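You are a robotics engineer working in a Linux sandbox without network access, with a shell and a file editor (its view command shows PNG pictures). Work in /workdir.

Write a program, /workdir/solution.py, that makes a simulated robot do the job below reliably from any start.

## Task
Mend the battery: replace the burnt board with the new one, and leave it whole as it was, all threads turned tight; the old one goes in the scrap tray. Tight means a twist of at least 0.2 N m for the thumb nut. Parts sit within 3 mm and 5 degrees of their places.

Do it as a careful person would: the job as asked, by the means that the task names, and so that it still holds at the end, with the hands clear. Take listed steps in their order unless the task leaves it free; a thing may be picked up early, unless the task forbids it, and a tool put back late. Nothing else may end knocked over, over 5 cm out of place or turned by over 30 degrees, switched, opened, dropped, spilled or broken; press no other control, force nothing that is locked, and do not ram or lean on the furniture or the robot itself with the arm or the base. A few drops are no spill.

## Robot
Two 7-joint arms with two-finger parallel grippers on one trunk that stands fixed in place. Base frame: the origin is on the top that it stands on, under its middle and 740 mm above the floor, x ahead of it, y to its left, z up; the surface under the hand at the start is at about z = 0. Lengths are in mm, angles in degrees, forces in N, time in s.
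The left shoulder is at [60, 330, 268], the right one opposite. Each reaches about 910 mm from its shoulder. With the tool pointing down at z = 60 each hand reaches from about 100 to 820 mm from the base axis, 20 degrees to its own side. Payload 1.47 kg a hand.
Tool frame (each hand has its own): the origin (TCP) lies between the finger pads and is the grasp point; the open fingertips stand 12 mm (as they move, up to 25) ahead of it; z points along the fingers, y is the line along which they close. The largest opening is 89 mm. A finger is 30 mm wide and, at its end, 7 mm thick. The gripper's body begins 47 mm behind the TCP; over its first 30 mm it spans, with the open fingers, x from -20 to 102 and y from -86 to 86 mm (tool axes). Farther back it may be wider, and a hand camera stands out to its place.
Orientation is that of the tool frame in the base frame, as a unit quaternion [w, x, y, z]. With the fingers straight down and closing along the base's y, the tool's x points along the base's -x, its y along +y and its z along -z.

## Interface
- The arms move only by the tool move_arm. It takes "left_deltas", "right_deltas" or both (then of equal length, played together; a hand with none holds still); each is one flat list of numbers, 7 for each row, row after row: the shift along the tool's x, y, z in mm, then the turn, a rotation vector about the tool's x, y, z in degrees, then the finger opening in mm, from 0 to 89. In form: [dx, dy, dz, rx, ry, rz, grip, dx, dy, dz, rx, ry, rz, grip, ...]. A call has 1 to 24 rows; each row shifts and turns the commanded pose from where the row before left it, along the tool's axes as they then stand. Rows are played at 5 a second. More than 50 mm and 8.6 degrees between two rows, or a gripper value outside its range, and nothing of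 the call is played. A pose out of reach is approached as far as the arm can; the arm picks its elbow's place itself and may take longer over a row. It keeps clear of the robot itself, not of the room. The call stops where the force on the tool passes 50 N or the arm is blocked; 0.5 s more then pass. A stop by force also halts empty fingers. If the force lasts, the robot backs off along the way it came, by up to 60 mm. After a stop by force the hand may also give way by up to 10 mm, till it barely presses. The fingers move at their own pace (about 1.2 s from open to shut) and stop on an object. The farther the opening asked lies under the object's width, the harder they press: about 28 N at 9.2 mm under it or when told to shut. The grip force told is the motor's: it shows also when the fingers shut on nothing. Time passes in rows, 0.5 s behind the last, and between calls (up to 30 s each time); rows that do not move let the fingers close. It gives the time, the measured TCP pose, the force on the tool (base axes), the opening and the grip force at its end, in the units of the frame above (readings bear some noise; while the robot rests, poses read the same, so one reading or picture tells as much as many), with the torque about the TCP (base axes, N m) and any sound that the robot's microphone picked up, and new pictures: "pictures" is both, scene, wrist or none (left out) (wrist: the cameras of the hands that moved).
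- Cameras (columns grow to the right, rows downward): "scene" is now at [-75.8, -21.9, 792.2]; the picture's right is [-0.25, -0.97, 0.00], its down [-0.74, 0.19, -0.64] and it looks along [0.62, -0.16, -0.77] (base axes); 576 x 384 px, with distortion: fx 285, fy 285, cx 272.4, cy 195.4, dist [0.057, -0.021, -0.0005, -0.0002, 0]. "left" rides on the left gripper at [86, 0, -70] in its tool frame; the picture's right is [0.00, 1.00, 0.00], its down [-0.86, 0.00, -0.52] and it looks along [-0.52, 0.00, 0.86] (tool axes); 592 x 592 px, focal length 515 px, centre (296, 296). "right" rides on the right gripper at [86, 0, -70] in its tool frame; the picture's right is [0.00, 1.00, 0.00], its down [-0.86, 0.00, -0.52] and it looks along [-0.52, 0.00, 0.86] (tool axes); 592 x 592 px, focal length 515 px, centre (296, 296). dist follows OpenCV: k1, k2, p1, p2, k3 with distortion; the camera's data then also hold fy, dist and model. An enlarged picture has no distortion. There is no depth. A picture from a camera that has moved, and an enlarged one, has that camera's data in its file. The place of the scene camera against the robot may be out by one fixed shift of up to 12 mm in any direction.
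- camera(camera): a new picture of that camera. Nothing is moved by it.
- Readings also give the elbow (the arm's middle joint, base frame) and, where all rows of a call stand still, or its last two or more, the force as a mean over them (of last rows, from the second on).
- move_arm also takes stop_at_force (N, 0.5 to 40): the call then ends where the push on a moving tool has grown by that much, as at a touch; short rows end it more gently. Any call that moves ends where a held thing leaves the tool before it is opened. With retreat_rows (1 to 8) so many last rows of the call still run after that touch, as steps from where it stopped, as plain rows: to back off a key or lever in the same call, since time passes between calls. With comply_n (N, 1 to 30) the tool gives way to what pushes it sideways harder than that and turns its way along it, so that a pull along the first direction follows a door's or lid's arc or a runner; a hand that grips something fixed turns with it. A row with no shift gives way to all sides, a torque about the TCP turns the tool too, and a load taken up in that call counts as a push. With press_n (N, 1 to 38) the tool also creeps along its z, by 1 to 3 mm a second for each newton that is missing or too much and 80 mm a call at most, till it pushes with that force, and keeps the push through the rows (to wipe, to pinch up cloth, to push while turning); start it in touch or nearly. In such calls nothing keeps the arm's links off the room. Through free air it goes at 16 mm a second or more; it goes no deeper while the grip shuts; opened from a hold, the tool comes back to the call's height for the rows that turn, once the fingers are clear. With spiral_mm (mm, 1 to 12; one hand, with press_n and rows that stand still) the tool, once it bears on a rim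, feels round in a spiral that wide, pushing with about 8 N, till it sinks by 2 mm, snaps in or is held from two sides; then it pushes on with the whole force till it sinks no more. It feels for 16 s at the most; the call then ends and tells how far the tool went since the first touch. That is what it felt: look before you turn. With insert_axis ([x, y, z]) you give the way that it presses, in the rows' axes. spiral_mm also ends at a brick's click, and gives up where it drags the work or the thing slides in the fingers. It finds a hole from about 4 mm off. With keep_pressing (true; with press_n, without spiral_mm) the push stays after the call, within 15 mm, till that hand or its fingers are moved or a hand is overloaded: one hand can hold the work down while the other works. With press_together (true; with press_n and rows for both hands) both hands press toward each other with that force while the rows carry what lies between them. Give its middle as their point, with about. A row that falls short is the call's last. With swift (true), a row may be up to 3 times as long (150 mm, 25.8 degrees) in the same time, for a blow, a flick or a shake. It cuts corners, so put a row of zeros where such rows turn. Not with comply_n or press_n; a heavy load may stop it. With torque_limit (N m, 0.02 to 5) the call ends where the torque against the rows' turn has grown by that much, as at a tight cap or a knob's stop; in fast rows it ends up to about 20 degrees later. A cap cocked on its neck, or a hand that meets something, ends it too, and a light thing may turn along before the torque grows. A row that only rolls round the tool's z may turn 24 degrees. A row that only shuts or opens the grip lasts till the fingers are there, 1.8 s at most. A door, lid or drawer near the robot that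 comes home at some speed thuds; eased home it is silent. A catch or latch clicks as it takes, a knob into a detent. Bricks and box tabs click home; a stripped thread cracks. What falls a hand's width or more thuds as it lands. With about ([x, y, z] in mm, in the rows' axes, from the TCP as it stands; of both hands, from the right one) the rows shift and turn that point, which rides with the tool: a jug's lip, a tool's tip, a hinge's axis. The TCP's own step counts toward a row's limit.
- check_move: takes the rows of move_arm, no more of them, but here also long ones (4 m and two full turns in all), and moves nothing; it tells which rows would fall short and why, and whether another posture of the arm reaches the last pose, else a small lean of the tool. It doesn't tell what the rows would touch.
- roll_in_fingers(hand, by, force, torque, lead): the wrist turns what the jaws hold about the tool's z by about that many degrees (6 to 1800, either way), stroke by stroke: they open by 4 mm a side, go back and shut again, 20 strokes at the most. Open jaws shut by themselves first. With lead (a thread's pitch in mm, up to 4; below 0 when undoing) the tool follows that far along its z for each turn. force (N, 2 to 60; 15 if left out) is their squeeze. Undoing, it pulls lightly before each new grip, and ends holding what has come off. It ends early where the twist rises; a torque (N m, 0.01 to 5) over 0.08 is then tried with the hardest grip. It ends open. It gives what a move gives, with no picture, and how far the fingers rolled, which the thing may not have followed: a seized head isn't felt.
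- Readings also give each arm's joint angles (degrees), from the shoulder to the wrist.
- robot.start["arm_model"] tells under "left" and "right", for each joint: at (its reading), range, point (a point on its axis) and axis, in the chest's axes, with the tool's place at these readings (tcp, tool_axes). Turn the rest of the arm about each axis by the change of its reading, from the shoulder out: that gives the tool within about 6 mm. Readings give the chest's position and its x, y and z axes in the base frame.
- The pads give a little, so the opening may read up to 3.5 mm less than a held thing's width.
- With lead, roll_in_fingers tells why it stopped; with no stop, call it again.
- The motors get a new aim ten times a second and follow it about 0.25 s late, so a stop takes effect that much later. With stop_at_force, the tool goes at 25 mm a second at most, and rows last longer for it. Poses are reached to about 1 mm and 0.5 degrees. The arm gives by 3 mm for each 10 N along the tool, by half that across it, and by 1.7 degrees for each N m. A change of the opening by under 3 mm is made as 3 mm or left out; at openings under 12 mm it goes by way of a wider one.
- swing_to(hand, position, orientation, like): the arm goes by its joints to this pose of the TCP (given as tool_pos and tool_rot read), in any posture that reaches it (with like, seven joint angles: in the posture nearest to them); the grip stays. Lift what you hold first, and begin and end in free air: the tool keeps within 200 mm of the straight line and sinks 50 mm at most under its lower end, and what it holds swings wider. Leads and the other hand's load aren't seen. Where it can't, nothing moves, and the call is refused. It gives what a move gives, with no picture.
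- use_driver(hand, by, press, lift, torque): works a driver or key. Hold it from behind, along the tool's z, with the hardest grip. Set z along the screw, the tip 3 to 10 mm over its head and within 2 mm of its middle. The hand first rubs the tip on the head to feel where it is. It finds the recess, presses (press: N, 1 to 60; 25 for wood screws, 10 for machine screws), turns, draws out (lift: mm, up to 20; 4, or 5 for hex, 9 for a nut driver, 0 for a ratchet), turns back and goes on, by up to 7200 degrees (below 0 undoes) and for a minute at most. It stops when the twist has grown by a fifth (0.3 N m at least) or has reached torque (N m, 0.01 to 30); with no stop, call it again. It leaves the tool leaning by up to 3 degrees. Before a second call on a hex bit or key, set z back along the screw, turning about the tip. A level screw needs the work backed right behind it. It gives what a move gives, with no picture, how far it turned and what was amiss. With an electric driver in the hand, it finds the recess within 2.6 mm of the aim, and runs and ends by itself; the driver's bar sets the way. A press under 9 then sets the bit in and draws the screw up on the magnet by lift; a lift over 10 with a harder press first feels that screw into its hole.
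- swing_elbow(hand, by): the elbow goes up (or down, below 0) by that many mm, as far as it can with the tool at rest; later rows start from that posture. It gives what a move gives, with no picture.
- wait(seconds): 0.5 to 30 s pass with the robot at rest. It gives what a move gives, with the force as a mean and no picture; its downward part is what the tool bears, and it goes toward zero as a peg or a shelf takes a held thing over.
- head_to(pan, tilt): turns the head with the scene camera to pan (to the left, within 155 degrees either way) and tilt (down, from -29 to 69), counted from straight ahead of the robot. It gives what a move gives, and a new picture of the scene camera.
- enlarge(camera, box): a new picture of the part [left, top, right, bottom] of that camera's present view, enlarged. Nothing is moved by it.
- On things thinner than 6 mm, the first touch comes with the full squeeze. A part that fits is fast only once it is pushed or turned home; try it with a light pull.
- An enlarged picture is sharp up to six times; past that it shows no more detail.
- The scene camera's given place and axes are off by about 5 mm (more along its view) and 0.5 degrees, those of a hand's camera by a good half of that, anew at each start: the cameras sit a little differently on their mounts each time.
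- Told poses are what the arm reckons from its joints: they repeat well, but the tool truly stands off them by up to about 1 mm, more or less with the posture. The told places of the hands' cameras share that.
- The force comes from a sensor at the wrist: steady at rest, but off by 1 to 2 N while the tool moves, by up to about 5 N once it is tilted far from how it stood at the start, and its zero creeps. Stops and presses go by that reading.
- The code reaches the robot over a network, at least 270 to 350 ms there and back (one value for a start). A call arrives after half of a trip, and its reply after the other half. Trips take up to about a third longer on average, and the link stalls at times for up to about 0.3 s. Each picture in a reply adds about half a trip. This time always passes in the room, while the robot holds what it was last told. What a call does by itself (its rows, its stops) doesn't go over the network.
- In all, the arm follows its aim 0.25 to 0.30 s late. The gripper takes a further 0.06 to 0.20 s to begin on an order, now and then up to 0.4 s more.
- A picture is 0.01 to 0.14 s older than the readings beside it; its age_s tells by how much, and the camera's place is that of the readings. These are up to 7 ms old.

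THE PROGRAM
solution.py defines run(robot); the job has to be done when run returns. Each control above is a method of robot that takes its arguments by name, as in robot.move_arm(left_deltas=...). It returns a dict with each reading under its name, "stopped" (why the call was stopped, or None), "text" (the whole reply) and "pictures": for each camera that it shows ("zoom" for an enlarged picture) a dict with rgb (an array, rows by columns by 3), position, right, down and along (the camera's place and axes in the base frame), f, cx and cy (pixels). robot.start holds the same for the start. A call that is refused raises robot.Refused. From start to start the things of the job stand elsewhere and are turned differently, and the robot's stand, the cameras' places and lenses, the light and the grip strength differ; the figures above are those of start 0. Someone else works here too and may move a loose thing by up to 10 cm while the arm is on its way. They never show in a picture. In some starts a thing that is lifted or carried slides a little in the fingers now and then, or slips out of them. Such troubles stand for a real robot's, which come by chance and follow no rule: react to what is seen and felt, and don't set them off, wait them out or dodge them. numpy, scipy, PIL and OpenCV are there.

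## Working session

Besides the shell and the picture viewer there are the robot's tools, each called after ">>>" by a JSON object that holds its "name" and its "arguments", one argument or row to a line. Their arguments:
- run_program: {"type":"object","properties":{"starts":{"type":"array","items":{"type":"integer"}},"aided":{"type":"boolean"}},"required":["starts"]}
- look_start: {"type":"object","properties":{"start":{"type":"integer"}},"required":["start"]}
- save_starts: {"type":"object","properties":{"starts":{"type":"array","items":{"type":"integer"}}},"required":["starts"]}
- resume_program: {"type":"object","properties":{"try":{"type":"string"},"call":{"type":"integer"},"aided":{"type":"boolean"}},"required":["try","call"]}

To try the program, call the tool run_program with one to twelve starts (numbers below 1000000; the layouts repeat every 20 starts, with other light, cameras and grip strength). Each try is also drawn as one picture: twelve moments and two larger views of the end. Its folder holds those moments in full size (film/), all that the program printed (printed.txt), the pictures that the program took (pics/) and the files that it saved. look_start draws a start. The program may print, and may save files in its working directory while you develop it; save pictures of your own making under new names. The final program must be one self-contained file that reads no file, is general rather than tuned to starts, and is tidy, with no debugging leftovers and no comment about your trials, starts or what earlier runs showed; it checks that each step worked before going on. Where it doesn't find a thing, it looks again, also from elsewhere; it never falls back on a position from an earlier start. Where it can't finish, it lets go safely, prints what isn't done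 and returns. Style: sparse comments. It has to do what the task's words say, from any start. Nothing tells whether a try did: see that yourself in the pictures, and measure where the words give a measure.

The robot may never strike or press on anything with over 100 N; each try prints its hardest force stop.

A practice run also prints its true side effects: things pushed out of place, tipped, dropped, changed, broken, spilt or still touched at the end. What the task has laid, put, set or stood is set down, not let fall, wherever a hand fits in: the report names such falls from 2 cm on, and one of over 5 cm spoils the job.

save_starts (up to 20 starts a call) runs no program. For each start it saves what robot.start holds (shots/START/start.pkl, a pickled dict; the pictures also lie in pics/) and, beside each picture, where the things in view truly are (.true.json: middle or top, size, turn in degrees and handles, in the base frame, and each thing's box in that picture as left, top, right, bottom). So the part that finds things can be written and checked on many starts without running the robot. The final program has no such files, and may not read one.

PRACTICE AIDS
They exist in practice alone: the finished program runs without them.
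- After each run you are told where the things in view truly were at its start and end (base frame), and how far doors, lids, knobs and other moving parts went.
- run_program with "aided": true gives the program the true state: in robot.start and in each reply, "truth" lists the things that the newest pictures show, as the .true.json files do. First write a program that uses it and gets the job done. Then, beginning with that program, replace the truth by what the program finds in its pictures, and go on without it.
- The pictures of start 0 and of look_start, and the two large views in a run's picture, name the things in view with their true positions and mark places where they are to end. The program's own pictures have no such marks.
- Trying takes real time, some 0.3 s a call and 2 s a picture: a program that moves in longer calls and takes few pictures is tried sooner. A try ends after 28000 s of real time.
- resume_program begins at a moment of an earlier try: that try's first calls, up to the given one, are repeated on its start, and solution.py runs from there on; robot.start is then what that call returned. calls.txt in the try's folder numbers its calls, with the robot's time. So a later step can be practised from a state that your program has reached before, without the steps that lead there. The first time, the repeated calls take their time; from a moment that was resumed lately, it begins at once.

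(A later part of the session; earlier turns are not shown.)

```bash
cd /workdir && grep -v "^   sight" runs/044_start374/log.txt | sed -n '/^#36 /,/^#152 /p' | cut -c1-230; grep "^#192 " runs/044_start374/log.txt
```

```text
#36 check R ok
#37 move_ R  t64 n13 g89.0 p[261.1,-30.9,180.7] yaw-48.8 tilt0.1 q[22,-21,32,143,13,55,93] F[-0.3,-0.1,0.4] Mz0.01 gap88.8/0 
#38 move_ R {'pictures': 'wrist'} t66 n1 g89.0 p[261.1,-30.8,180.9] yaw-48.8 tilt0.1 q[22,-21,31,143,13,55,93] F[0.2,-0.2,0.3] Mz0.01 gap88.8/0 
   calibrated right (259.8 59.4 -0.0|-90.0 0.1) 0.97 [-0.32  1.77 -1.05] [0.13 0.22 0.07]
== take off a thumb nut
#39 check R ok
#40 move_ R  t68 n5 g60.0 p[259.0,99.0,175.6] yaw-53.7 tilt0.2 q[22,5,43,121,-4,54,122] F[0.1,-0.1,0.3] Mz0.02 gap60.0/0 
#41 check R ok
#42 move_ R {'pictures': 'wrist'} t70 n1 g60.0 p[259.2,98.6,175.6] yaw-53.7 tilt0.2 q[22,5,43,121,-4,54,122] F[-0.1,-0.3,0.5] Mz0.02 gap60.0/0 
   pack (259.4 59.4 -0.1|-90.1 0.0) 0.99
#43 move_ R  t71 n3 g36.0 p[259.2,99.2,121.5] yaw-53.7 tilt0.2 q[24,11,41,125,-10,46,126] F[0.3,0.1,0.6] Mz0.01 gap36.0/0 
#44 move_ R {'stop_at_force': 8} t73 n6 g36.0 p[258.9,98.5,99.6] yaw-53.7 tilt0.2 q[25,14,40,126,-13,43,128] F[0.4,-0.2,0.6] Mz0.02 gap36.0/0 
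#45 move_ R  t74 n1 g36.0 p[258.9,98.5,99.9] yaw-53.7 tilt0.2 q[25,14,40,126,-13,43,128] F[0.1,0.1,0.4] Mz0.01 gap36.0/0 
#46 move_ R  t75 n1 g36.0 p[258.9,98.5,99.8] yaw-53.7 tilt0.2 q[25,14,40,126,-13,43,128] F[0.2,-0.1,0.6] Mz0.01 gap36.0/0 
#47 move_ R  t77 n1 g0.0 p[260.2,99.4,100.4] yaw-53.7 tilt0.4 q[25,14,40,126,-13,43,128] F[2.2,1.6,0.7] Mz-0.06 gap25.6/28 
      T (service,[260,30,78],-90,0)
#48 move_ R  t78 n1 g0.0 p[260.2,99.6,100.3] yaw-49.9 tilt0.3 q[25,14,40,125,-14,43,125] F[2.4,0.6,2.1] Mz-0.05 gap25.6/28 
#49 move_ R  t79 n1 g0.0 p[260.6,99.2,100.2] yaw-46.5 tilt0.4 q[24,14,41,126,-14,43,121] F[2.5,1.1,1.6] Mz-0.13 gap25.2/28 
#50 move_ R  t80 n1 g0.0 p[260.6,99.3,100.2] yaw-42.5 tilt0.3 q[23,14,42,125,-14,43,117] F[3.9,1.4,1.7] Mz-0.15 gap25.2/28 
      T (thumbn,[260,100,79],-88,0)
#51 move_ R  t81 n1 g0.0 p[260.5,99.4,100.2] yaw-38.4 tilt0.2 q[23,14,42,125,-14,43,113] F[4.3,0.4,2.6] Mz-0.15 gap25.2/28 
      T (thumbn,[260,100,79],-84,0)
#52 move_ R  t82 n1 g0.0 p[260.5,99.4,100.2] yaw-34.6 tilt0.3 q[23,15,42,125,-14,43,110] F[4.2,1.7,1.7] Mz-0.05 gap25.2/28 
      T (service,[260,30,79],-90,0) (thumbn,[260,100,80],-80,0)
#53 move_ R  t83 n1 g0.0 p[260.5,99.5,100.2] yaw-30.3 tilt0.3 q[22,15,43,125,-15,43,106] F[4.1,2.0,1.0] Mz-0.01 gap25.2/28 
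      T (thumbn,[260,100,80],-76,0)
#54 move_ R  t84 n1 g0.0 p[260.5,99.5,100.2] yaw-26.3 tilt0.3 q[22,15,44,125,-15,43,102] F[4.2,0.7,1.9] Mz-0.03 gap25.2/28 
      T (thumbn,[260,100,80],-72,0)
#55 move_ R  t85 n1 g0.0 p[260.5,99.5,100.2] yaw-22.1 tilt0.4 q[21,15,44,125,-15,43,98] F[4.8,2.9,0.8] Mz-0.03 gap25.2/28 
      T (thumbn,[260,100,80],-68,0)
#56 move_ R  t86 n1 g0.0 p[260.5,99.5,100.2] yaw-17.9 tilt0.3 q[20,15,45,125,-16,43,94] F[2.9,3.1,0.8] Mz0.01 gap25.2/28 
      T (thumbn,[260,100,80],-64,0)
#57 move_ R  t88 n1 g0.0 p[260.5,99.6,100.2] yaw-14.0 tilt0.3 q[20,15,45,125,-16,44,90] F[3.7,2.9,1.0] Mz0.03 gap25.2/28 
      T (thumbn,[260,100,80],-60,0)
#58 move_ R  t89 n1 g0.0 p[260.5,99.6,100.3] yaw-10.1 tilt0.3 q[20,15,46,125,-16,44,87] F[3.1,2.6,1.7] Mz-0.01 gap25.2/28 
      T (thumbn,[260,100,80],-56,0)
#59 move_ R  t90 n1 g0.0 p[260.4,99.7,100.3] yaw-6.1 tilt0.3 q[19,16,46,125,-17,44,83] F[4.4,2.0,1.1] Mz-0.01 gap25.2/28 
      T (thumbn,[260,100,80],-52,0)
   loose [ 0.06  0.14  0.16  0.16  0.06  0.02  0.04  0.04 -0.   -0.02  0.02  0.02]
#60 move_ R  t97 n24 g13.0 p[259.9,99.4,100.4] yaw-174.6 tilt0.3 q[-6,41,78,122,-49,59,-85] F[2.7,5.3,-6.2] Mz-0.03 gap26.0/28 
      T (thumbn,[260,100,80],-172,0)
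#61 move_ R  t104 n24 g13.0 p[259.8,99.4,101.5] yaw-174.6 tilt0.1 q[-6,41,78,122,-49,59,-86] F[2.4,2.6,-5.8] Mz-0.01 gap26.0/28 
      T (scooter,[260,59,44],-90,0) (service,[260,29,79],-90,0) (thumbn,[260,-41,79],-90,0) (thumbn,[260,99,81],67,0)
#62 move_ R  t111 n24 g13.0 p[259.6,99.3,101.8] yaw-174.6 tilt0.3 q[-6,40,78,122,-48,58,-86] F[2.3,3.0,-4.8] Mz-0.01 gap26.0/28 
      T (thumbn,[260,99,82],-54,0)
#63 move_ R  t117 n24 g13.0 p[259.7,99.6,103.2] yaw-175.0 tilt0.3 q[-6,40,78,122,-48,58,-86] F[2.4,1.8,-2.7] Mz-0.01 gap26.0/28 
      T (thumbn,[260,99,82],-175,0)
#64 move_ R  t124 n24 g13.0 p[259.7,99.6,103.6] yaw-174.7 tilt0.2 q[-6,40,78,122,-48,58,-86] F[2.3,1.4,-3.4] Mz0.00 gap26.0/28 
      T (thumbn,[260,99,83],64,0)
#65 move_ R  t132 n24 g13.0 p[259.8,99.3,104.2] yaw-174.7 tilt0.3 q[-6,40,78,122,-47,58,-86] F[2.0,3.0,-3.6] Mz-0.01 gap26.0/28 
      T (thumbn,[260,99,84],-56,0)
#66 move_ R  t138 n24 g13.0 p[259.4,99.4,105.0] yaw-175.0 tilt0.4 q[-6,39,78,122,-47,58,-86] F[0.7,0.6,-2.4] Mz0.03 gap26.0/28 
      T (thumbn,[260,99,84],-177,0)
#67 move_ R  t146 n24 g13.0 p[259.4,99.4,105.3] yaw-175.0 tilt0.3 q[-6,38,77,122,-46,57,-87] F[0.7,2.3,-5.2] Mz0.04 gap26.0/28 
      T (thumbn,[260,99,85],61,0)
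#68 move_ R  t152 n24 g13.0 p[259.3,99.3,107.6] yaw-174.7 tilt0.2 q[-6,38,78,122,-46,57,-87] F[0.5,-0.2,-0.3] Mz0.01 gap26.0/28 
      T (thumbn,[259,99,87],-60,0)
#69 move_ R {'stop_at_force': 5} t154 n4 g13.0 p[259.3,99.2,116.0] yaw-174.8 tilt0.2 q[-7,38,79,122,-45,58,-88] F[-0.3,0.0,0.0] Mz0.00 gap26.0/28 
      T (thumbn,[259,99,95],-60,0)
#70 move_ R  t155 n2 g13.0 p[258.9,98.7,156.5] yaw-174.8 tilt0.3 q[-11,36,86,120,-41,63,-90] F[-0.1,-0.6,-0.7] Mz0.00 gap26.0/28 
      T (thumbn,[258,99,136],-60,0)
#71 swing R {'by': 300} t157 n0 g p[258.8,99.0,156.0] yaw-174.7 tilt0.0 q[0,14,68,122,-16,53,-107] F[-0.1,0.0,-0.4] Mz0.01 gap26.0/28 right hand out of reach, approached as far as the arm can: row 1
      T (thumbn,[258,99,135],-60,0)
#72 check R ok
#73 move_ R  t161 n15 g13.0 p[379.2,239.5,98.0] yaw89.8 tilt0.2 q[40,47,31,74,-25,64,-16] F[-0.2,-0.3,-0.5] Mz0.02 gap25.6/28 
      T (thumbn,[379,240,77],-160,0)
#74 move_ R {'pictures': 'wrist'} t162 n1 g13.0 p[379.2,239.6,98.0] yaw89.8 tilt0.2 q[40,47,31,74,-25,64,-16] F[0.0,-0.3,-0.3] Mz0.02 gap25.6/28 
   in hand thumb nut [-0.57  0.41 -1.47] [ 0.13 -0.06  0.  ] 0.89 1 (378.9 239.0 69.5|89.8 0.1)
#75 move_ R  t164 n3 g13.0 p[379.6,240.1,43.9] yaw89.8 tilt0.2 q[41,52,29,76,-27,58,-15] F[-0.2,-0.3,-0.5] Mz0.01 gap25.6/28 
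      T (thumbn,[380,240,23],-160,0)
#76 move_ R  t165 n2 g13.0 p[380.0,240.7,44.1] yaw89.8 tilt0.2 q[41,52,29,75,-27,58,-15] F[0.2,-0.7,-0.4] Mz0.02 gap25.6/28 
      T (thumbn,[380,241,23],-160,0)
#77 move_ R  t166 n2 g13.0 p[379.9,240.6,43.6] yaw90.4 tilt0.2 q[41,52,29,75,-27,58,-15] F[0.0,-0.4,-0.1] Mz0.02 gap25.6/28 
#78 move_ R  t167 n2 g13.0 p[381.3,240.7,43.4] yaw89.9 tilt0.2 q[41,52,29,75,-27,58,-15] F[-0.3,-0.4,-0.2] Mz0.01 gap25.6/28 
      T (thumbn,[381,241,23],-160,0)
#79 move_ R {'stop_at_force': 4} t171 n12 g13.0 p[381.0,241.3,28.4] yaw89.9 tilt0.2 q[41,53,28,75,-27,57,-15] F[0.0,-0.5,0.9] Mz0.01 gap25.6/28 stopped in row 12 (right hand): TOUCH
      T (thumbn,[381,241,8],-160,0)
   put thumb nut [0. 0. 0.] height -0.07
#80 move_ R  t172 n1 g36.0 p[380.8,240.4,28.2] yaw89.9 tilt0.2 q[41,53,28,76,-27,57,-14] F[0.1,0.0,-0.2] Mz0.00 gap35.6/0 
#81 move_ R  t174 n3 g36.0 p[381.1,241.3,99.0] yaw89.8 tilt0.2 q[40,48,30,73,-24,64,-16] F[0.0,-0.3,0.0] Mz0.01 gap35.6/0 
#82 move_ R  t175 n1 g60.0 p[381.0,241.3,98.8] yaw89.8 tilt0.2 q[40,48,30,73,-24,64,-16] F[-0.3,-0.4,0.1] Mz0.01 gap59.6/0 
#83 move_ R {'pictures': 'wrist'} t176 n1 g60.0 p[381.0,241.2,98.7] yaw89.8 tilt0.2 q[40,48,30,73,-24,64,-16] F[0.1,-0.4,0.4] Mz0.01 gap59.6/0 
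   seen thumb nut 0.94 (380.6 240.2 0.0|0.0 0.0) 0
== take off a thumb nut
#84 check R ok
#85 move_ R  t183 n23 g60.0 p[258.6,-40.9,174.2] yaw-63.3 tilt0.2 q[31,-21,22,145,9,53,110] F[-0.1,-0.2,-0.1] Mz0.02 gap59.6/0 
#86 check R ok
#87 move_ R {'pictures': 'wrist'} t184 n1 g60.0 p[258.7,-40.7,174.2] yaw-63.3 tilt0.2 q[31,-21,22,145,9,54,110] F[-0.1,-0.3,0.1] Mz0.02 gap59.6/0 
   pack (259.3 58.6 0.0|-90.0 0.1) 0.95
#88 move_ R  t186 n3 g36.0 p[258.8,-41.9,120.5] yaw-63.3 tilt0.2 q[30,-14,24,150,9,43,111] F[-0.1,0.1,0.4] Mz0.01 gap35.6/0 
#89 move_ R {'stop_at_force': 8} t188 n6 g36.0 p[259.2,-41.7,98.6] yaw-63.3 tilt0.2 q[30,-11,25,151,7,38,112] F[0.1,-0.3,0.3] Mz0.01 gap35.6/0 
#90 move_ R  t189 n1 g36.0 p[259.3,-41.7,98.7] yaw-63.3 tilt0.2 q[30,-11,25,151,7,38,112] F[0.1,-0.4,0.1] Mz0.01 gap35.6/0 
#91 move_ R  t190 n1 g36.0 p[259.3,-41.6,98.6] yaw-63.3 tilt0.2 q[30,-11,25,151,7,38,112] F[0.2,-0.3,0.5] Mz0.01 gap35.6/0 
#92 move_ R  t191 n1 g0.0 p[259.9,-41.4,98.6] yaw-63.3 tilt0.4 q[30,-11,25,151,7,38,112] F[1.7,-0.2,1.1] Mz0.00 gap26.0/27 
      T (scooter,[259,59,44],-90,0) (service,[259,29,79],-90,0) (thumbn,[259,-41,79],-90,0)
#93 move_ R  t192 n1 g0.0 p[259.8,-41.5,98.4] yaw-60.3 tilt0.4 q[30,-11,25,151,7,38,110] F[4.0,0.6,0.2] Mz-0.19 gap26.0/28 
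#94 move_ R  t193 n1 g0.0 p[259.9,-41.4,98.1] yaw-55.8 tilt0.4 q[31,-11,25,151,7,38,105] F[4.3,2.3,-0.2] Mz-0.16 gap26.0/28 
#95 move_ R  t194 n1 g0.0 p[259.9,-41.2,97.9] yaw-51.7 tilt0.3 q[31,-10,24,151,7,38,101] F[4.2,0.5,0.3] Mz-0.10 gap25.6/28 
      T (thumbn,[259,-41,79],-89,0)
#96 move_ R  t195 n1 g0.0 p[260.0,-41.3,97.6] yaw-47.9 tilt0.3 q[31,-10,24,151,7,38,98] F[4.6,1.4,0.2] Mz-0.12 gap25.2/28 
#97 move_ R  t196 n1 g0.0 p[260.4,-41.4,97.7] yaw-44.0 tilt0.2 q[32,-10,23,151,6,38,94] F[4.5,1.7,0.0] Mz-0.24 gap25.2/28 
#98 move_ R  t198 n1 g0.0 p[260.7,-41.5,97.5] yaw-40.0 tilt0.2 q[32,-10,23,151,6,38,90] F[4.8,0.3,0.5] Mz-0.20 gap24.8/28 
      T (thumbn,[259,-41,79],-85,0)
#99 move_ R  t198 n1 g0.0 p[260.7,-41.4,97.5] yaw-35.7 tilt0.2 q[32,-10,22,151,6,38,86] F[5.2,1.1,0.3] Mz-0.08 gap24.8/27 
      T (thumbn,[259,-41,80],-81,0)
#100 move_ R  t200 n1 g0.0 p[260.7,-41.3,97.5] yaw-32.0 tilt0.2 q[33,-10,22,151,6,38,82] F[5.0,1.3,0.4] Mz-0.06 gap24.8/27 
      T (thumbn,[259,-41,80],-77,0)
#101 move_ R  t201 n1 g0.0 p[260.8,-41.2,97.5] yaw-27.7 tilt0.2 q[33,-10,22,151,6,38,78] F[7.0,1.8,0.4] Mz-0.05 gap25.2/28 
      T (thumbn,[259,-41,80],-73,0)
#102 move_ R  t202 n1 g0.0 p[260.8,-41.1,97.5] yaw-23.8 tilt0.2 q[34,-10,21,151,5,38,74] F[7.9,3.7,0.3] Mz-0.04 gap25.2/28 
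      T (thumbn,[259,-41,80],-69,0)
#103 move_ R  t203 n1 g0.0 p[260.8,-41.0,97.5] yaw-19.7 tilt0.3 q[34,-10,21,151,5,38,70] F[7.8,3.5,0.4] Mz-0.03 gap25.2/28 
      T (thumbn,[259,-41,80],-65,0)
#104 move_ R  t204 n1 g0.0 p[260.7,-41.0,97.7] yaw-15.9 tilt0.3 q[35,-10,20,151,5,38,66] F[7.1,3.9,0.1] Mz-0.02 gap25.2/28 
      T (thumbn,[259,-41,80],-61,0)
#105 move_ R  t205 n1 g0.0 p[260.7,-41.0,97.7] yaw-11.6 tilt0.3 q[35,-10,20,151,5,38,62] F[7.0,4.3,0.4] Mz-0.01 gap25.2/28 
      T (thumbn,[259,-41,80],-57,0)
#106 move_ R  t206 n1 g0.0 p[260.7,-40.9,97.7] yaw-7.6 tilt0.3 q[35,-10,20,151,5,38,58] F[7.3,4.3,0.4] Mz0.01 gap25.2/28 
      T (thumbn,[259,-41,80],-53,0)
   loose [ 0.2   0.17  0.11  0.13  0.25  0.21  0.09  0.07  0.06  0.05  0.04  0.03  0.02 -0.  ]
#107 move_ R  t213 n24 g13.0 p[258.4,-40.7,98.8] yaw175.4 tilt0.3 q[52,-10,3,151,1,38,-120] F[-0.3,3.9,-4.6] Mz-0.01 gap25.2/28 
      T (thumbn,[259,-41,80],-173,0)
#108 move_ R  t220 n24 g13.0 p[258.8,-40.6,99.7] yaw175.2 tilt0.2 q[52,-10,3,151,1,38,-120] F[3.1,5.0,-4.9] Mz-0.01 gap25.6/28 
      T (thumbn,[259,-41,81],66,0)
#109 move_ R  t227 n24 g13.0 p[258.7,-40.5,100.6] yaw175.3 tilt0.3 q[52,-10,2,151,1,38,-120] F[0.6,5.5,-5.0] Mz-0.01 gap25.6/28 
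      T (thumbn,[259,-41,82],-54,0)
#110 move_ R  t234 n24 g13.0 p[258.8,-40.4,100.8] yaw175.3 tilt0.2 q[52,-10,2,151,1,38,-120] F[2.0,4.9,-4.8] Mz-0.01 gap25.6/28 
      T (thumbn,[259,-41,82],-175,0)
#111 move_ R  t241 n24 g13.0 p[258.8,-40.7,101.7] yaw175.3 tilt0.3 q[53,-10,2,151,1,38,-120] F[-0.4,4.6,-2.7] Mz0.00 gap25.6/28 
      T (thumbn,[259,-41,83],64,0)
#112 move_ R  t248 n24 g13.0 p[258.4,-40.8,102.6] yaw175.4 tilt0.3 q[52,-10,2,151,1,39,-120] F[0.3,4.5,-3.6] Mz0.01 gap25.6/28 
      T (thumbn,[259,-41,84],-56,0)
#113 move_ R  t254 n24 g13.0 p[258.7,-40.9,103.1] yaw175.6 tilt0.3 q[53,-10,2,151,1,39,-120] F[2.0,4.6,-4.3] Mz0.02 gap25.6/28 
      T (thumbn,[259,-41,84],-177,0)
#114 move_ R  t262 n24 g13.0 p[258.0,-40.7,103.9] yaw175.3 tilt0.4 q[52,-10,2,151,1,39,-120] F[-0.2,3.7,-4.6] Mz0.00 gap25.6/28 
      T (thumbn,[259,-41,85],62,0)
#115 move_ R  t269 n24 g13.0 p[258.4,-40.9,105.8] yaw175.9 tilt0.3 q[52,-10,2,150,1,40,-121] F[-1.1,4.0,-1.3] Mz0.02 gap25.6/28 
      T (thumbn,[260,-41,87],-58,0)
#116 move_ R {'stop_at_force': 5} t270 n4 g13.0 p[259.4,-42.1,114.3] yaw175.5 tilt0.4 q[52,-12,2,150,0,42,-120] F[0.0,-0.4,-0.1] Mz0.01 gap25.6/28 
      T (thumbn,[260,-42,96],-59,0)
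#117 move_ R  t272 n2 g13.0 p[258.9,-41.5,154.5] yaw175.5 tilt0.3 q[55,-17,0,147,0,50,-120] F[0.2,0.2,0.0] Mz0.01 gap12.4/0 stopped in row 2 (right hand): the held thing left the tool; the commanded pose is now the measured one
      T (thumbn,[259,-41,85],-50,0)
#118 move_ R  t273 n2 g13.0 p[259.2,-42.0,194.0] yaw175.5 tilt0.3 q[55,-20,0,143,0,57,-120] F[0.4,0.1,-0.4] Mz0.02 gap12.4/0 
#119 check R ok
#120 move_ R  t275 n3 g89.0 p[259.0,-41.7,240.3] yaw175.5 tilt0.4 q[55,-23,0,138,0,65,-120] F[-0.1,-0.4,0.0] Mz0.01 gap88.4/0 
#121 move_ R {'pictures': 'wrist'} t276 n1 g89.0 p[258.8,-41.8,240.3] yaw175.5 tilt0.4 q[55,-24,0,138,0,65,-120] F[0.2,-0.2,-0.2] Mz0.01 gap88.8/0 
   seen thumb nut 1.06 (259.3 -41.2 77.1|-90.0 0.0) 0
#122 check R ok
#123 move_ R  t283 n24 g60.0 p[258.4,-41.7,191.5] yaw-3.9 tilt0.2 q[24,-23,29,143,13,58,48] F[0.1,0.4,0.0] Mz0.02 gap59.6/0 
#124 move_ R  t286 n9 g60.0 p[259.0,-42.0,176.1] yaw-63.6 tilt0.3 q[12,-25,40,144,19,56,102] F[-0.2,0.0,0.4] Mz0.02 gap59.6/0 
#125 check R ok
#126 move_ R {'pictures': 'wrist'} t287 n1 g60.0 p[259.0,-41.9,176.2] yaw-63.5 tilt0.3 q[12,-25,40,144,19,56,102] F[-0.2,0.2,0.3] Mz0.02 gap59.6/0 
   pack (259.3 58.8 0.2|-90.0 0.1) 0.96
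#127 move_ R  t289 n3 g36.0 p[258.7,-41.5,121.9] yaw-63.5 tilt0.3 q[11,-18,44,149,18,45,104] F[-0.1,-0.1,-0.2] Mz0.03 gap35.6/0 
#128 move_ R {'stop_at_force': 8} t291 n6 g36.0 p[258.8,-41.4,99.7] yaw-63.5 tilt0.3 q[9,-14,46,150,16,40,106] F[0.0,0.2,-0.1] Mz0.02 gap35.6/0 
#129 move_ R  t292 n1 g36.0 p[258.8,-41.4,99.7] yaw-63.5 tilt0.3 q[9,-14,46,150,16,40,106] F[0.0,0.3,0.2] Mz0.02 gap35.6/0 
#130 move_ R  t293 n1 g36.0 p[258.8,-41.4,99.7] yaw-63.5 tilt0.3 q[9,-14,46,150,16,40,106] F[-0.1,0.1,0.3] Mz0.02 gap35.6/0 
#131 move_ R  t295 n1 g0.0 p[259.6,-40.9,100.1] yaw-63.5 tilt0.1 q[9,-14,46,150,16,40,106] F[2.3,1.0,0.3] Mz0.00 gap25.2/29 
#132 move_ R  t296 n1 g0.0 p[259.7,-41.1,100.1] yaw-60.5 tilt0.1 q[10,-14,46,151,16,39,103] F[3.1,0.7,0.0] Mz-0.37 gap25.2/28 
      T (thumbn,[259,-41,85],-49,0)
#133 move_ R  t297 n1 g0.0 p[259.7,-41.0,100.1] yaw-56.3 tilt0.2 q[11,-14,45,151,16,39,99] F[2.7,1.4,0.3] Mz-0.30 gap25.6/28 
#134 move_ R  t298 n1 g0.0 p[259.6,-40.9,100.1] yaw-52.2 tilt0.3 q[11,-14,45,151,15,39,96] F[3.0,2.7,0.1] Mz-0.22 gap25.6/28 
#135 move_ R  t299 n1 g0.0 p[259.9,-41.2,100.2] yaw-48.2 tilt0.3 q[12,-13,44,151,15,39,91] F[2.7,0.3,0.1] Mz-0.18 gap25.6/28 
#136 move_ R  t300 n1 g0.0 p[259.7,-40.9,100.2] yaw-43.8 tilt0.4 q[12,-13,43,151,14,39,88] F[3.6,3.0,0.1] Mz-0.14 gap25.6/28 
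#137 move_ R  t301 n1 g0.0 p[259.4,-40.6,100.3] yaw-39.4 tilt0.3 q[13,-13,43,151,14,39,83] F[3.0,3.2,0.5] Mz-0.07 gap25.2/28 
#138 move_ R  t302 n1 g0.0 p[259.6,-40.8,100.3] yaw-35.7 tilt0.4 q[14,-13,42,151,14,39,80] F[3.4,2.5,-0.2] Mz-0.19 gap25.2/28 
#139 move_ R  t303 n1 g0.0 p[259.9,-40.9,100.3] yaw-32.0 tilt0.2 q[14,-13,41,151,14,39,76] F[3.7,0.4,-0.2] Mz-0.32 gap25.2/28 
#140 move_ R  t304 n1 g0.0 p[259.3,-40.6,100.3] yaw-28.0 tilt0.4 q[15,-13,41,151,13,39,73] F[3.2,3.1,0.2] Mz-0.32 gap25.6/28 
#141 move_ R  t305 n1 g0.0 p[259.1,-40.5,100.3] yaw-24.0 tilt0.3 q[16,-13,40,151,13,39,69] F[2.9,3.3,-0.3] Mz-0.26 gap25.6/28 
#142 move_ R  t306 n1 g0.0 p[259.5,-40.6,100.4] yaw-19.7 tilt0.1 q[16,-12,40,151,13,39,65] F[3.3,2.0,0.6] Mz-0.16 gap25.6/27 
#143 move_ R  t307 n1 g0.0 p[259.0,-40.5,100.3] yaw-16.0 tilt0.2 q[17,-13,39,151,13,39,61] F[1.8,2.5,1.1] Mz-0.16 gap25.6/28 
#144 move_ R  t308 n1 g0.0 p[259.3,-40.6,100.4] yaw-12.0 tilt0.3 q[17,-13,38,151,12,39,57] F[1.7,3.1,0.3] Mz-0.12 gap25.6/28 
#145 move_ R  t309 n1 g0.0 p[258.8,-40.6,100.2] yaw-7.8 tilt0.2 q[18,-12,38,151,12,39,53] F[0.9,2.8,0.1] Mz-0.10 gap25.2/28 
#146 move_ R  t310 n1 g0.0 p[259.1,-40.7,100.2] yaw-3.9 tilt0.2 q[18,-12,37,151,12,39,50] F[2.0,3.0,-0.3] Mz-0.25 gap24.8/28 
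#147 move_ R  t311 n1 g0.0 p[259.3,-40.7,100.2] yaw-0.3 tilt0.2 q[19,-12,37,151,11,39,46] F[3.3,3.7,0.0] Mz-0.38 gap25.2/28 
#148 move_ R  t312 n1 g0.0 p[258.7,-40.8,100.2] yaw4.2 tilt0.4 q[20,-12,36,151,12,39,42] F[0.5,3.3,-0.2] Mz-0.29 gap25.6/28 
#149 move_ R  t313 n1 g0.0 p[258.6,-40.8,100.2] yaw8.0 tilt0.3 q[20,-12,35,151,11,39,38] F[0.9,3.7,-0.3] Mz-0.24 gap25.6/28 
#150 move_ R  t314 n1 g0.0 p[258.3,-40.8,100.1] yaw12.2 tilt0.4 q[21,-12,35,151,11,39,34] F[0.8,2.9,-0.2] Mz-0.18 gap25.6/28 
#151 move_ R  t316 n1 g0.0 p[258.0,-40.8,100.0] yaw16.1 tilt0.2 q[21,-12,35,151,10,39,31] F[-0.4,0.3,0.5] Mz-0.10 gap25.6/28 
#152 move_ R  t316 n1 g0.0 p[258.8,-41.0,100.0] yaw20.2 tilt0.2 q[22,-12,34,151,10,39,27] F[-1.3,0.2,-0.1] Mz-0.05 gap25.6/28 
#192 move_ R  t362 n17 g36.0 p[256.7,-40.5,100.2] yaw-71.4 tilt0.3 q[154,-115,-68,143,-89,122,-175] F[0.0,-0.5,-0.2] Mz0.00 gap36.0/0 right hand out of reach, approached as far as the arm can: row 16 (row 16: joint 2, 7 at its end (1 is at the shoulder); short by 2.0 mm and 8.0 degrees)
```

```bash
cd /workdir && ls dev; cat dev/lib0.py; ls -t dev/p*.py dev/x_*.py | head -3 | xargs tail -n 40; sed -n '/^#58 /,/^#98 /p' runs/042_start347/log.txt | grep -v "^   sight" | cut -c1-200
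```

```text
a_geom.py
b_arm.py
brief.sh
build.sh
c_view.py
d_shapes.py
e_bench.py
elbow.py
f_handle.py
fake.py
g_job.py
lib0.py
mc.py
mont.py
nutset.py
odd.sh
ortho.py
p1.py
p10.py
p2.py
p3.py
p4.py
p5.py
p6.py
p7.py
p8.py
p9.py
rect.py
show.sh
spy.py
sub.py
swivel.py
t_leaf.py
t_leaf2.py
t_nut.py
table.py
trayset.py
vt.py
x_norecheck.py
x_short.py
x_tilt.py
x_undo.py
import numpy as np, pickle
from scipy.spatial.transform import Rotation as Rot
np.set_printoptions(precision=2, suppress=True, linewidth=200)

def down(yaw, lean=0.0, toward=0.0):
    c, s = np.cos(np.radians(yaw)), np.sin(np.radians(yaw))
    R = np.array([[c, s, 0], [s, -c, 0], [0, 0, -1.0]])
    t = np.radians(toward)
    return Rot.from_rotvec(np.radians(lean) * np.array([np.sin(t), -np.cos(t), 0])).as_matrix() @ R

class Arm:
    def __init__(s, robot, side):
        s.robot, s.side = robot, side
        s.grip = 89.0
        s.take(robot.start); s.sync(); s.grip = s.gap
    def sync(s): s.cp, s.cR = s.p.copy(), s.R.copy()
    def take(s, r):
        s.r = r
        s.p = np.array(r[s.side + "_tool_pos"], float)
        q = r[s.side + "_tool_rot"]
        s.R = Rot.from_quat([q[1], q[2], q[3], q[0]]).as_matrix()
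        s.q = np.array(r[s.side + "_joint angles"])
        s.f = np.array(r[s.side + "_force"]); s.m = np.array(r[s.side + "_moment"])
        s.gap = r[s.side + "_finger_gap"]; s.gf = r[s.side + "_grip_force"]
        return r
    def yaw(s): return np.degrees(np.arctan2(s.R[1,0], s.R[0,0]))
    def rows(s, p, R, step=40., ang=8.0, grip=None, via=None):
        if grip is not None: s.grip = grip
        p0, R0 = s.cp, s.cR
        rv = Rot.from_matrix(R0.T @ R).as_rotvec()
        n = int(max(1, np.ceil(np.linalg.norm(p - p0) / step), np.ceil(np.degrees(np.linalg.norm(rv)) / ang)))
        out = []; Rp = R0
        for i in range(n):
            out.append(list(Rp.T @ (p - p0) / n) + list(np.degrees(rv) / n) + [s.grip])
            Rp = Rp @ Rot.from_rotvec(rv / n).as_matrix()
        return out
    def play(s, rows, **k):
        for i in range(0, len(rows), 24):
            kk = dict(k)
            if i + 24 < len(rows): kk.pop("pictures", None)
            r = s.take(s.robot.move_arm(**{s.side + "_deltas": [float(v) for row in rows[i:i+24] for v in row]}, **kk))
            for row in rows[i:i+24]:
                s.cp = s.cp + s.cR @ np.array(row[:3], float); s.cR = s.cR @ Rot.from_rotvec(np.radians(row[3:6])).as_matrix()
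            b = brief(r)
            if b and not b.startswith(s.side + " joints allow") or " / " in b: print("   >>", b)
            if r["stopped"] or "press_n" in k: s.sync(); break
        return r
    def go(s, p=None, R=None, step=40., grip=None, **k):
        p = s.cp if p is None else np.array(p, float); R = s.cR if R is None else R
        r = s.play(s.rows(p, R, step=step, grip=grip), **k)
        s.say("go err %s %.2f" % (s.p - p, np.degrees(Rot.from_matrix(s.R.T @ R).magnitude())))
        return r
    def say(s, t=""):
        print(s.side, t, "| p", s.p, "yaw %.1f" % s.yaw(), "q", s.q, "F", s.f, "M", s.m, "gap", s.gap, s.gf, "t", s.r["clock"])
    def setgrip(s, g, **k):
        s.grip = g
        r = s.play([[0,0,0,0,0,0,g]], **k); s.say("grip %s" % g); return r
def truth(r, name): return [t for t in r.get("truth", []) if t["name"] == name]
def ptruth(r):
    for t in r.get("truth", []):
        if t["name"] not in ("leaflet","scrap","scrap tray","scooter pack"): print("   T", t["name"], t.get("centre"), t.get("size"), t.get("yaw"), t.get("tilt"), {k:v for k,v in t.items() if k not in ("name","centre","size","yaw","tilt","box")})
def brief(r):
    return " / ".join(l for l in r["text"].split("\n") if not l.startswith(("left_", "right_", "chest", "head pan", "clock")))
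def roll(A, **k):
    r = A.take(A.robot.roll_in_fingers(hand=A.side, **k)); A.sync(); A.grip = A.gap; A.say("roll %s" % k); print("    ", brief(r)); return r
def snap(A):
    r = A.robot.camera(camera=A.side); ptruth(r); return r

def spin(A, deg, step=20, **k):
    n = int(np.ceil(abs(deg) / step))
    r = A.play([[0,0,0,0,0,deg/n,A.grip]] * n, **k); A.say("spin %s" % deg); return r
def up(A, dz, **k): return A.go(A.cp + [0,0,dz], **k)
def hold(A, n=2, **k):
    r = A.play([[0,0,0,0,0,0,A.grip]] * n, **k); A.say("hold"); return r
def nuts(r):
    print("      nuts", [(t["centre"], t["yaw"], t["tilt"]) for t in truth(r, "thumb nut")])
import builtins
_log = open("log.txt", "w")
def print(*a, **k): builtins.print(*a, file=_log, flush=True)
def ptruth(r):
    print("   T", [(t["name"][:9], t.get("centre"), t.get("yaw"), t.get("tilt"), t.get("foot_top_z")) for t in r.get("truth", []) if t["name"] not in ("leaflet","scrap","scrap tray","scooter pack")])
def zoom(A, box): return A.robot.enlarge(camera=A.side, box=box)
==> dev/x_norecheck.py <==

_course = Handler.course
def _take(self, thing, goals, _orig=Handler.take):
    cf = Arm.can_follow
    def fake(arm, stations):
        import inspect
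        return True if inspect.stack()[1].function == "take" else cf(arm, stations)
    Arm.can_follow = fake
    try: return _orig(self, thing, goals)
    finally: Arm.can_follow = cf
Handler.take = _take

==> dev/x_undo.py <==


def run(robot):
    robot = Spy(robot); job = Job(robot); arm = job.arms[1]
    arm.first_tool = arm.tool
    def go(T):
        arm.follow(arm.sweep(arm.aim, arm.present_roll(), T, 0))
    def undo(p, r):
        arm.opening = NUT_OPEN
        go(arm.posed([*p, 170], r)); arm.follow([arm.posed([*p, NUT_GRIP_Z + 22], r)]); arm.feel(raised(arm.aim, -22), 4, 8)
        arm.rest(3); zero = arm.twist; arm.fingers(0.0); tw = []
        for k in range(1, 19):
            arm.play([arm.posed([*p, NUT_GRIP_Z], r - k)] * 3); tw.append(zero - arm.twist)
        log("UNDO", p, np.array(tw), [x["yaw"] for x in robot.truth if "nut" in x["name"]])
    for p in ((158.5, -90.5), (159.2, 49.8)):
        undo(p, 20)
        if p[1] > 0:
            r = robot.roll_in_fingers(hand="right", by=90, force=60, torque=0.4, lead=1.0); arm.read(r); arm.aim = arm.tool
            log("ROLL", r["text"][-600:])
            arm.opening = NUT_OPEN; arm.follow([at_height(arm.aim, 170)])
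            undo(p, 20)
        arm.fingers(NUT_OPEN); arm.follow([at_height(arm.aim, 170)])

==> dev/p10.py <==

def run(robot):
    robot = Spy(robot)
    def mv(rows, **k): return robot.move_arm(right_deltas=[float(v) for r in rows for v in r], **k)
    Z0 = [0, 0, 0, 0, 0, 0]
    mv([[0, 0, 2.6, 0, 0, 0, 0]])
    mv([Z0 + [36]] + [[0, 0, 0, 0, 0, 23.9, 36]] * 8)
    mv([Z0 + [0]])
    for k in range(16):
        r = mv([[0, 0, 0, 0, 0, -2, 0]])
        if r["right_moment"][2] < -0.21: break
    for k in range(8):
        r = robot.wait(seconds=10)
        if r["right_moment"][2] > -0.21: mv([[0, 0, 0, 0, 0, -2, 0]])
    log("fast")
    for k in range(3):
        mv([Z0 + [36]] + [[0, 0, 0, 0, 0, 23.9, 36]] * (1 if k == 0 else 6) + [Z0 + [0]])
        mv([[0, 0, 0, 0, 0, -23.9, 0]] * 6)
    log("swift")
    for k in range(3):
        mv([Z0 + [36]] + [[0, 0, 0, 0, 0, 23.9, 36]] * 6 + [Z0 + [0]])
        mv([[0, 0, 0, 0, 0, -23.9, 0], [0, 0, 0, 0, 0, 0, 0]] * 6, swift=True)
    log("side load")
    for dy in (5, -5):
        mv([Z0 + [36]] + [[0, 0, 0, 0, 0, 23.9, 36]] * 2 + [Z0 + [0]])
        mv([[0, dy, 0, 0, 0, 0, 0]])
        for k in range(12): mv([[0, 0, 0, 0, 0, -3, 0]], about=[0, -dy, 0])
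        mv([[0, -dy, 0, 0, 0, 0, 0]])
    log("tilt")
    for ry in (8,):
        mv([Z0 + [36]] + [[0, 0, 0, 0, 0, 23.9, 36]] * 2 + [Z0 + [0]])
        mv([[0, 0, 0, 3, 0, 0, 0]], about=[0, 0, 19])
        for k in range(12): mv([[0, 0, 0, 0, 0, -3, 0]])
    mv([Z0 + [36]])
#58 move_ L  t98 n1 g0.0 p[261.3,-49.6,97.5] yaw-141.3 tilt0.3 q[28,4,33,135,-4,39,-76] F[-0.8,-0.7,3.3] Mz-0.03 gap26.0/27 
      T (thumbn,[260,-50,80],-51,0)
   loose [0.14 0.13 0.05 0.03 0.03 0.02 0.03 0.03 0.03 0.03]
#59 move_ L  t105 n24 g13.0 p[260.3,-50.8,98.4] yaw57.5 tilt0.2 q[39,4,23,135,-2,40,121] F[0.1,-3.3,0.3] Mz-0.03 gap25.5/28 
      T (thumbn,[260,-50,80],-172,0)
#60 move_ L {'stop_at_force': 5} t106 n4 g13.0 p[260.2,-50.4,98.4] yaw57.4 tilt0.1 q[39,4,23,135,-2,40,121] F[-1.4,-0.5,1.0] Mz-0.01 gap25.5/27 stopped in row 2 (left hand): TOUCH
#61 move_ L  t113 n24 g13.0 p[260.2,-50.5,98.3] yaw57.6 tilt0.3 q[38,4,23,135,-2,40,121] F[0.3,-4.1,-2.4] Mz-0.02 gap25.5/28 
      T (thumbn,[260,-50,81],68,0)
#62 move_ L  t120 n24 g13.0 p[260.3,-50.3,98.4] yaw57.8 tilt0.1 q[38,4,23,135,-2,40,122] F[-0.4,-4.7,-2.7] Mz-0.03 gap25.5/28 
      T (scooter,[260,-89,44],-90,0) (service,[260,-119,79],-90,0) (thumbn,[260,-189,79],-90,0) (thumbn,[260,-49,82],-53,0)
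#63 move_ L  t127 n24 g13.0 p[260.1,-50.4,99.2] yaw57.9 tilt0.2 q[38,4,24,135,-2,40,122] F[-0.4,-3.8,-2.9] Mz-0.04 gap25.5/28 
      T (thumbn,[260,-49,82],-173,0)
#64 move_ L  t134 n24 g13.0 p[260.3,-50.2,99.3] yaw57.8 tilt0.3 q[38,4,24,135,-2,40,121] F[-1.1,-4.6,-5.4] Mz-0.03 gap25.5/28 
      T (thumbn,[260,-49,83],66,0)
#65 move_ L  t142 n24 g13.0 p[260.2,-50.5,99.8] yaw58.0 tilt0.2 q[37,4,24,135,-2,40,122] F[-1.2,-4.5,-4.9] Mz-0.02 gap25.5/28 
      T (thumbn,[260,-49,84],-55,0)
#66 move_ L  t148 n24 g13.0 p[260.0,-50.7,100.6] yaw57.9 tilt0.2 q[37,4,24,135,-2,40,122] F[-0.6,-4.0,-5.4] Mz-0.03 gap25.5/28 
      T (thumbn,[260,-49,84],-175,0)
#67 move_ L  t155 n24 g13.0 p[260.1,-50.3,101.7] yaw58.2 tilt0.3 q[37,4,24,135,-2,40,121] F[-1.2,-4.6,-5.2] Mz-0.04 gap25.5/28 
      T (thumbn,[260,-49,85],64,0)
#68 move_ L  t163 n24 g13.0 p[260.8,-49.9,103.7] yaw57.6 tilt0.3 q[37,3,25,135,-2,40,121] F[0.1,0.0,-0.8] Mz-0.01 gap25.5/28 
      T (thumbn,[261,-49,88],-57,0)
#69 move_ L  t171 n24 g13.0 p[260.7,-50.0,104.1] yaw57.9 tilt0.2 q[36,3,25,135,-2,40,121] F[0.1,-0.1,-0.9] Mz0.00 gap25.5/28 
      T (thumbn,[260,-50,87],-177,0)
#70 move_ L  t178 n24 g13.0 p[260.8,-50.1,104.8] yaw57.6 tilt0.1 q[36,3,25,135,-2,41,121] F[-0.2,-0.8,-1.4] Mz-0.02 gap25.5/28 
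      T (thumbn,[261,-49,88],62,0)
#71 move_ L  t185 n24 g13.0 p[260.7,-49.6,104.7] yaw57.7 tilt0.4 q[36,3,25,135,-2,40,121] F[-0.1,0.2,-1.1] Mz-0.01 gap25.3/28 
      T (scooter,[261,-89,44],-90,0) (service,[261,-119,79],-90,0) (thumbn,[260,-49,87],-50,0) (thumbn,[261,-189,79],-90,0)
#72 move_ L  t192 n24 g13.0 p[261.0,-49.4,105.2] yaw57.7 tilt0.2 q[36,3,25,135,-2,41,121] F[-0.1,-0.1,-1.1] Mz0.00 gap25.3/28 
      T (thumbn,[260,-49,88],-170,0)
#73 move_ L  t193 n1 g36.0 p[261.1,-49.3,105.1] yaw57.6 tilt0.2 q[36,3,25,135,-2,41,121] F[-0.1,-0.1,-0.6] Mz-0.01 gap36.1/0 
      T (thumbn,[261,-49,85],-168,0)
#74 move_ L  t195 n2 g36.0 p[261.0,-49.5,145.1] yaw57.6 tilt0.3 q[36,-1,25,133,0,48,119] F[-0.1,-0.2,-0.7] Mz-0.01 gap36.1/0 
#75 check L ok
#76 move_ L  t197 n6 g89.0 p[261.2,-49.5,237.1] yaw57.6 tilt0.1 q[35,-8,25,124,4,64,116] F[0.0,-0.1,-0.6] Mz-0.01 gap88.9/0 
#77 move_ L {'pictures': 'wrist'} t198 n1 g89.0 p[261.0,-49.7,236.9] yaw57.6 tilt0.1 q[35,-8,25,124,3,64,116] F[0.0,-0.2,-0.6] Mz-0.01 gap88.9/0 
   seen thumb nut 1.08 (261.1 -50.1 75.7|-90.0 0.0) 0
#78 check L ok
#79 move_ L  t206 n24 g60.0 p[260.7,-49.8,189.3] yaw-121.8 tilt0.2 q[44,-5,17,129,1,55,-60] F[0.1,-0.3,-0.4] Mz0.00 gap60.1/0 
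#80 move_ L  t208 n9 g60.0 p[261.0,-50.4,172.7] yaw178.9 tilt0.3 q[46,-3,15,130,1,52,-119] F[0.0,-0.1,-0.4] Mz0.00 gap60.1/0 
#81 check L ok
#82 move_ L {'pictures': 'wrist'} t210 n1 g60.0 p[261.0,-50.4,172.9] yaw178.9 tilt0.3 q[46,-3,15,130,1,52,-119] F[-0.2,-0.1,-0.3] Mz0.01 gap60.1/0 
   pack (261.2 -89.7 -0.1|-90.0 0.1) 0.80
#83 move_ L  t212 n3 g36.0 p[261.6,-49.5,118.7] yaw178.9 tilt0.2 q[46,1,15,134,-1,43,-118] F[-0.2,-0.1,-0.3] Mz0.00 gap36.1/0 
#84 move_ L {'stop_at_force': 8} t214 n6 g36.0 p[262.0,-49.7,97.2] yaw178.9 tilt0.2 q[46,4,15,135,-2,39,-117] F[-0.2,0.0,-0.4] Mz-0.01 gap36.1/0 
#85 move_ L  t215 n1 g36.0 p[261.9,-49.8,97.3] yaw178.9 tilt0.3 q[46,4,15,135,-2,39,-117] F[-0.1,-0.1,-0.4] Mz-0.01 gap36.1/0 
#86 move_ L  t216 n1 g36.0 p[261.9,-49.8,97.3] yaw178.9 tilt0.3 q[46,4,15,135,-2,39,-117] F[-0.2,-0.1,-0.4] Mz0.00 gap36.1/0 
#87 move_ L  t218 n1 g0.0 p[262.0,-49.9,97.7] yaw178.9 tilt0.3 q[46,4,15,135,-2,39,-117] F[-0.1,-0.5,0.8] Mz-0.01 gap24.9/28 
      T (thumbn,[261,-49,85],-167,0)
#88 move_ L  t219 n1 g0.0 p[262.1,-50.0,97.7] yaw-177.1 tilt0.4 q[46,4,15,135,-2,39,-113] F[-0.3,0.4,2.4] Mz-0.01 gap24.9/28 
      T (thumbn,[261,-50,85],-163,0)
#89 move_ L  t220 n1 g0.0 p[262.1,-50.0,97.7] yaw-173.1 tilt0.3 q[46,4,15,135,-2,40,-109] F[-0.6,0.3,2.4] Mz-0.02 gap24.9/28 
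      T (thumbn,[261,-50,85],-159,0)
#90 move_ L  t221 n1 g0.0 p[262.1,-50.0,97.7] yaw-169.3 tilt0.3 q[46,4,15,135,-2,40,-105] F[-0.7,0.5,2.6] Mz-0.01 gap24.9/28 
      T (thumbn,[261,-50,85],-155,0)
#91 move_ L  t222 n1 g0.0 p[262.0,-49.9,97.7] yaw-164.9 tilt0.3 q[46,4,15,135,-2,40,-101] F[-0.4,0.6,2.5] Mz-0.01 gap24.9/28 
      T (thumbn,[261,-50,85],-151,0)
#92 move_ L  t223 n1 g0.0 p[262.0,-49.9,97.7] yaw-161.4 tilt0.3 q[47,4,15,135,-2,40,-97] F[-0.3,0.5,2.6] Mz-0.01 gap24.9/28 
      T (thumbn,[261,-50,85],-147,0)
#93 move_ L  t224 n1 g0.0 p[261.9,-49.9,97.7] yaw-157.0 tilt0.3 q[47,4,15,135,-2,40,-93] F[-0.4,0.5,2.4] Mz-0.02 gap24.9/28 
      T (thumbn,[261,-50,85],-143,0)
#94 move_ L  t225 n1 g0.0 p[261.8,-49.9,97.7] yaw-153.3 tilt0.2 q[47,4,14,135,-2,40,-89] F[-0.3,0.5,2.4] Mz-0.01 gap24.9/28 
      T (thumbn,[261,-50,85],-139,0)
#95 move_ L  t226 n1 g0.0 p[261.7,-49.9,97.7] yaw-149.1 tilt0.2 q[47,4,14,135,-2,40,-85] F[-0.2,0.6,2.5] Mz-0.02 gap24.9/28 
      T (thumbn,[261,-50,85],-135,0)
#96 move_ L  t228 n1 g0.0 p[261.6,-49.8,97.7] yaw-145.4 tilt0.2 q[47,4,14,135,-2,40,-81] F[-0.3,0.6,2.6] Mz0.00 gap24.9/28 
      T (thumbn,[261,-50,85],-131,0)
   loose [ 0.01  0.02  0.01  0.01  0.01  0.02  0.01  0.02 -0.  ]
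#97 move_ L  t235 n24 g13.0 p[260.9,-50.2,99.0] yaw57.9 tilt0.1 q[52,4,9,135,-1,40,120] F[-1.9,-2.5,-0.6] Mz0.00 gap25.3/28 
      T (thumbn,[261,-49,87],107,0)
#98 move_ L {'stop_at_force': 5} t236 n4 g13.0 p[261.6,-49.1,107.3] yaw57.7 tilt0.3 q[52,3,9,135,0,42,120] F[-0.1,-0.1,-1.1] Mz-0.01 gap25.3/28 
```

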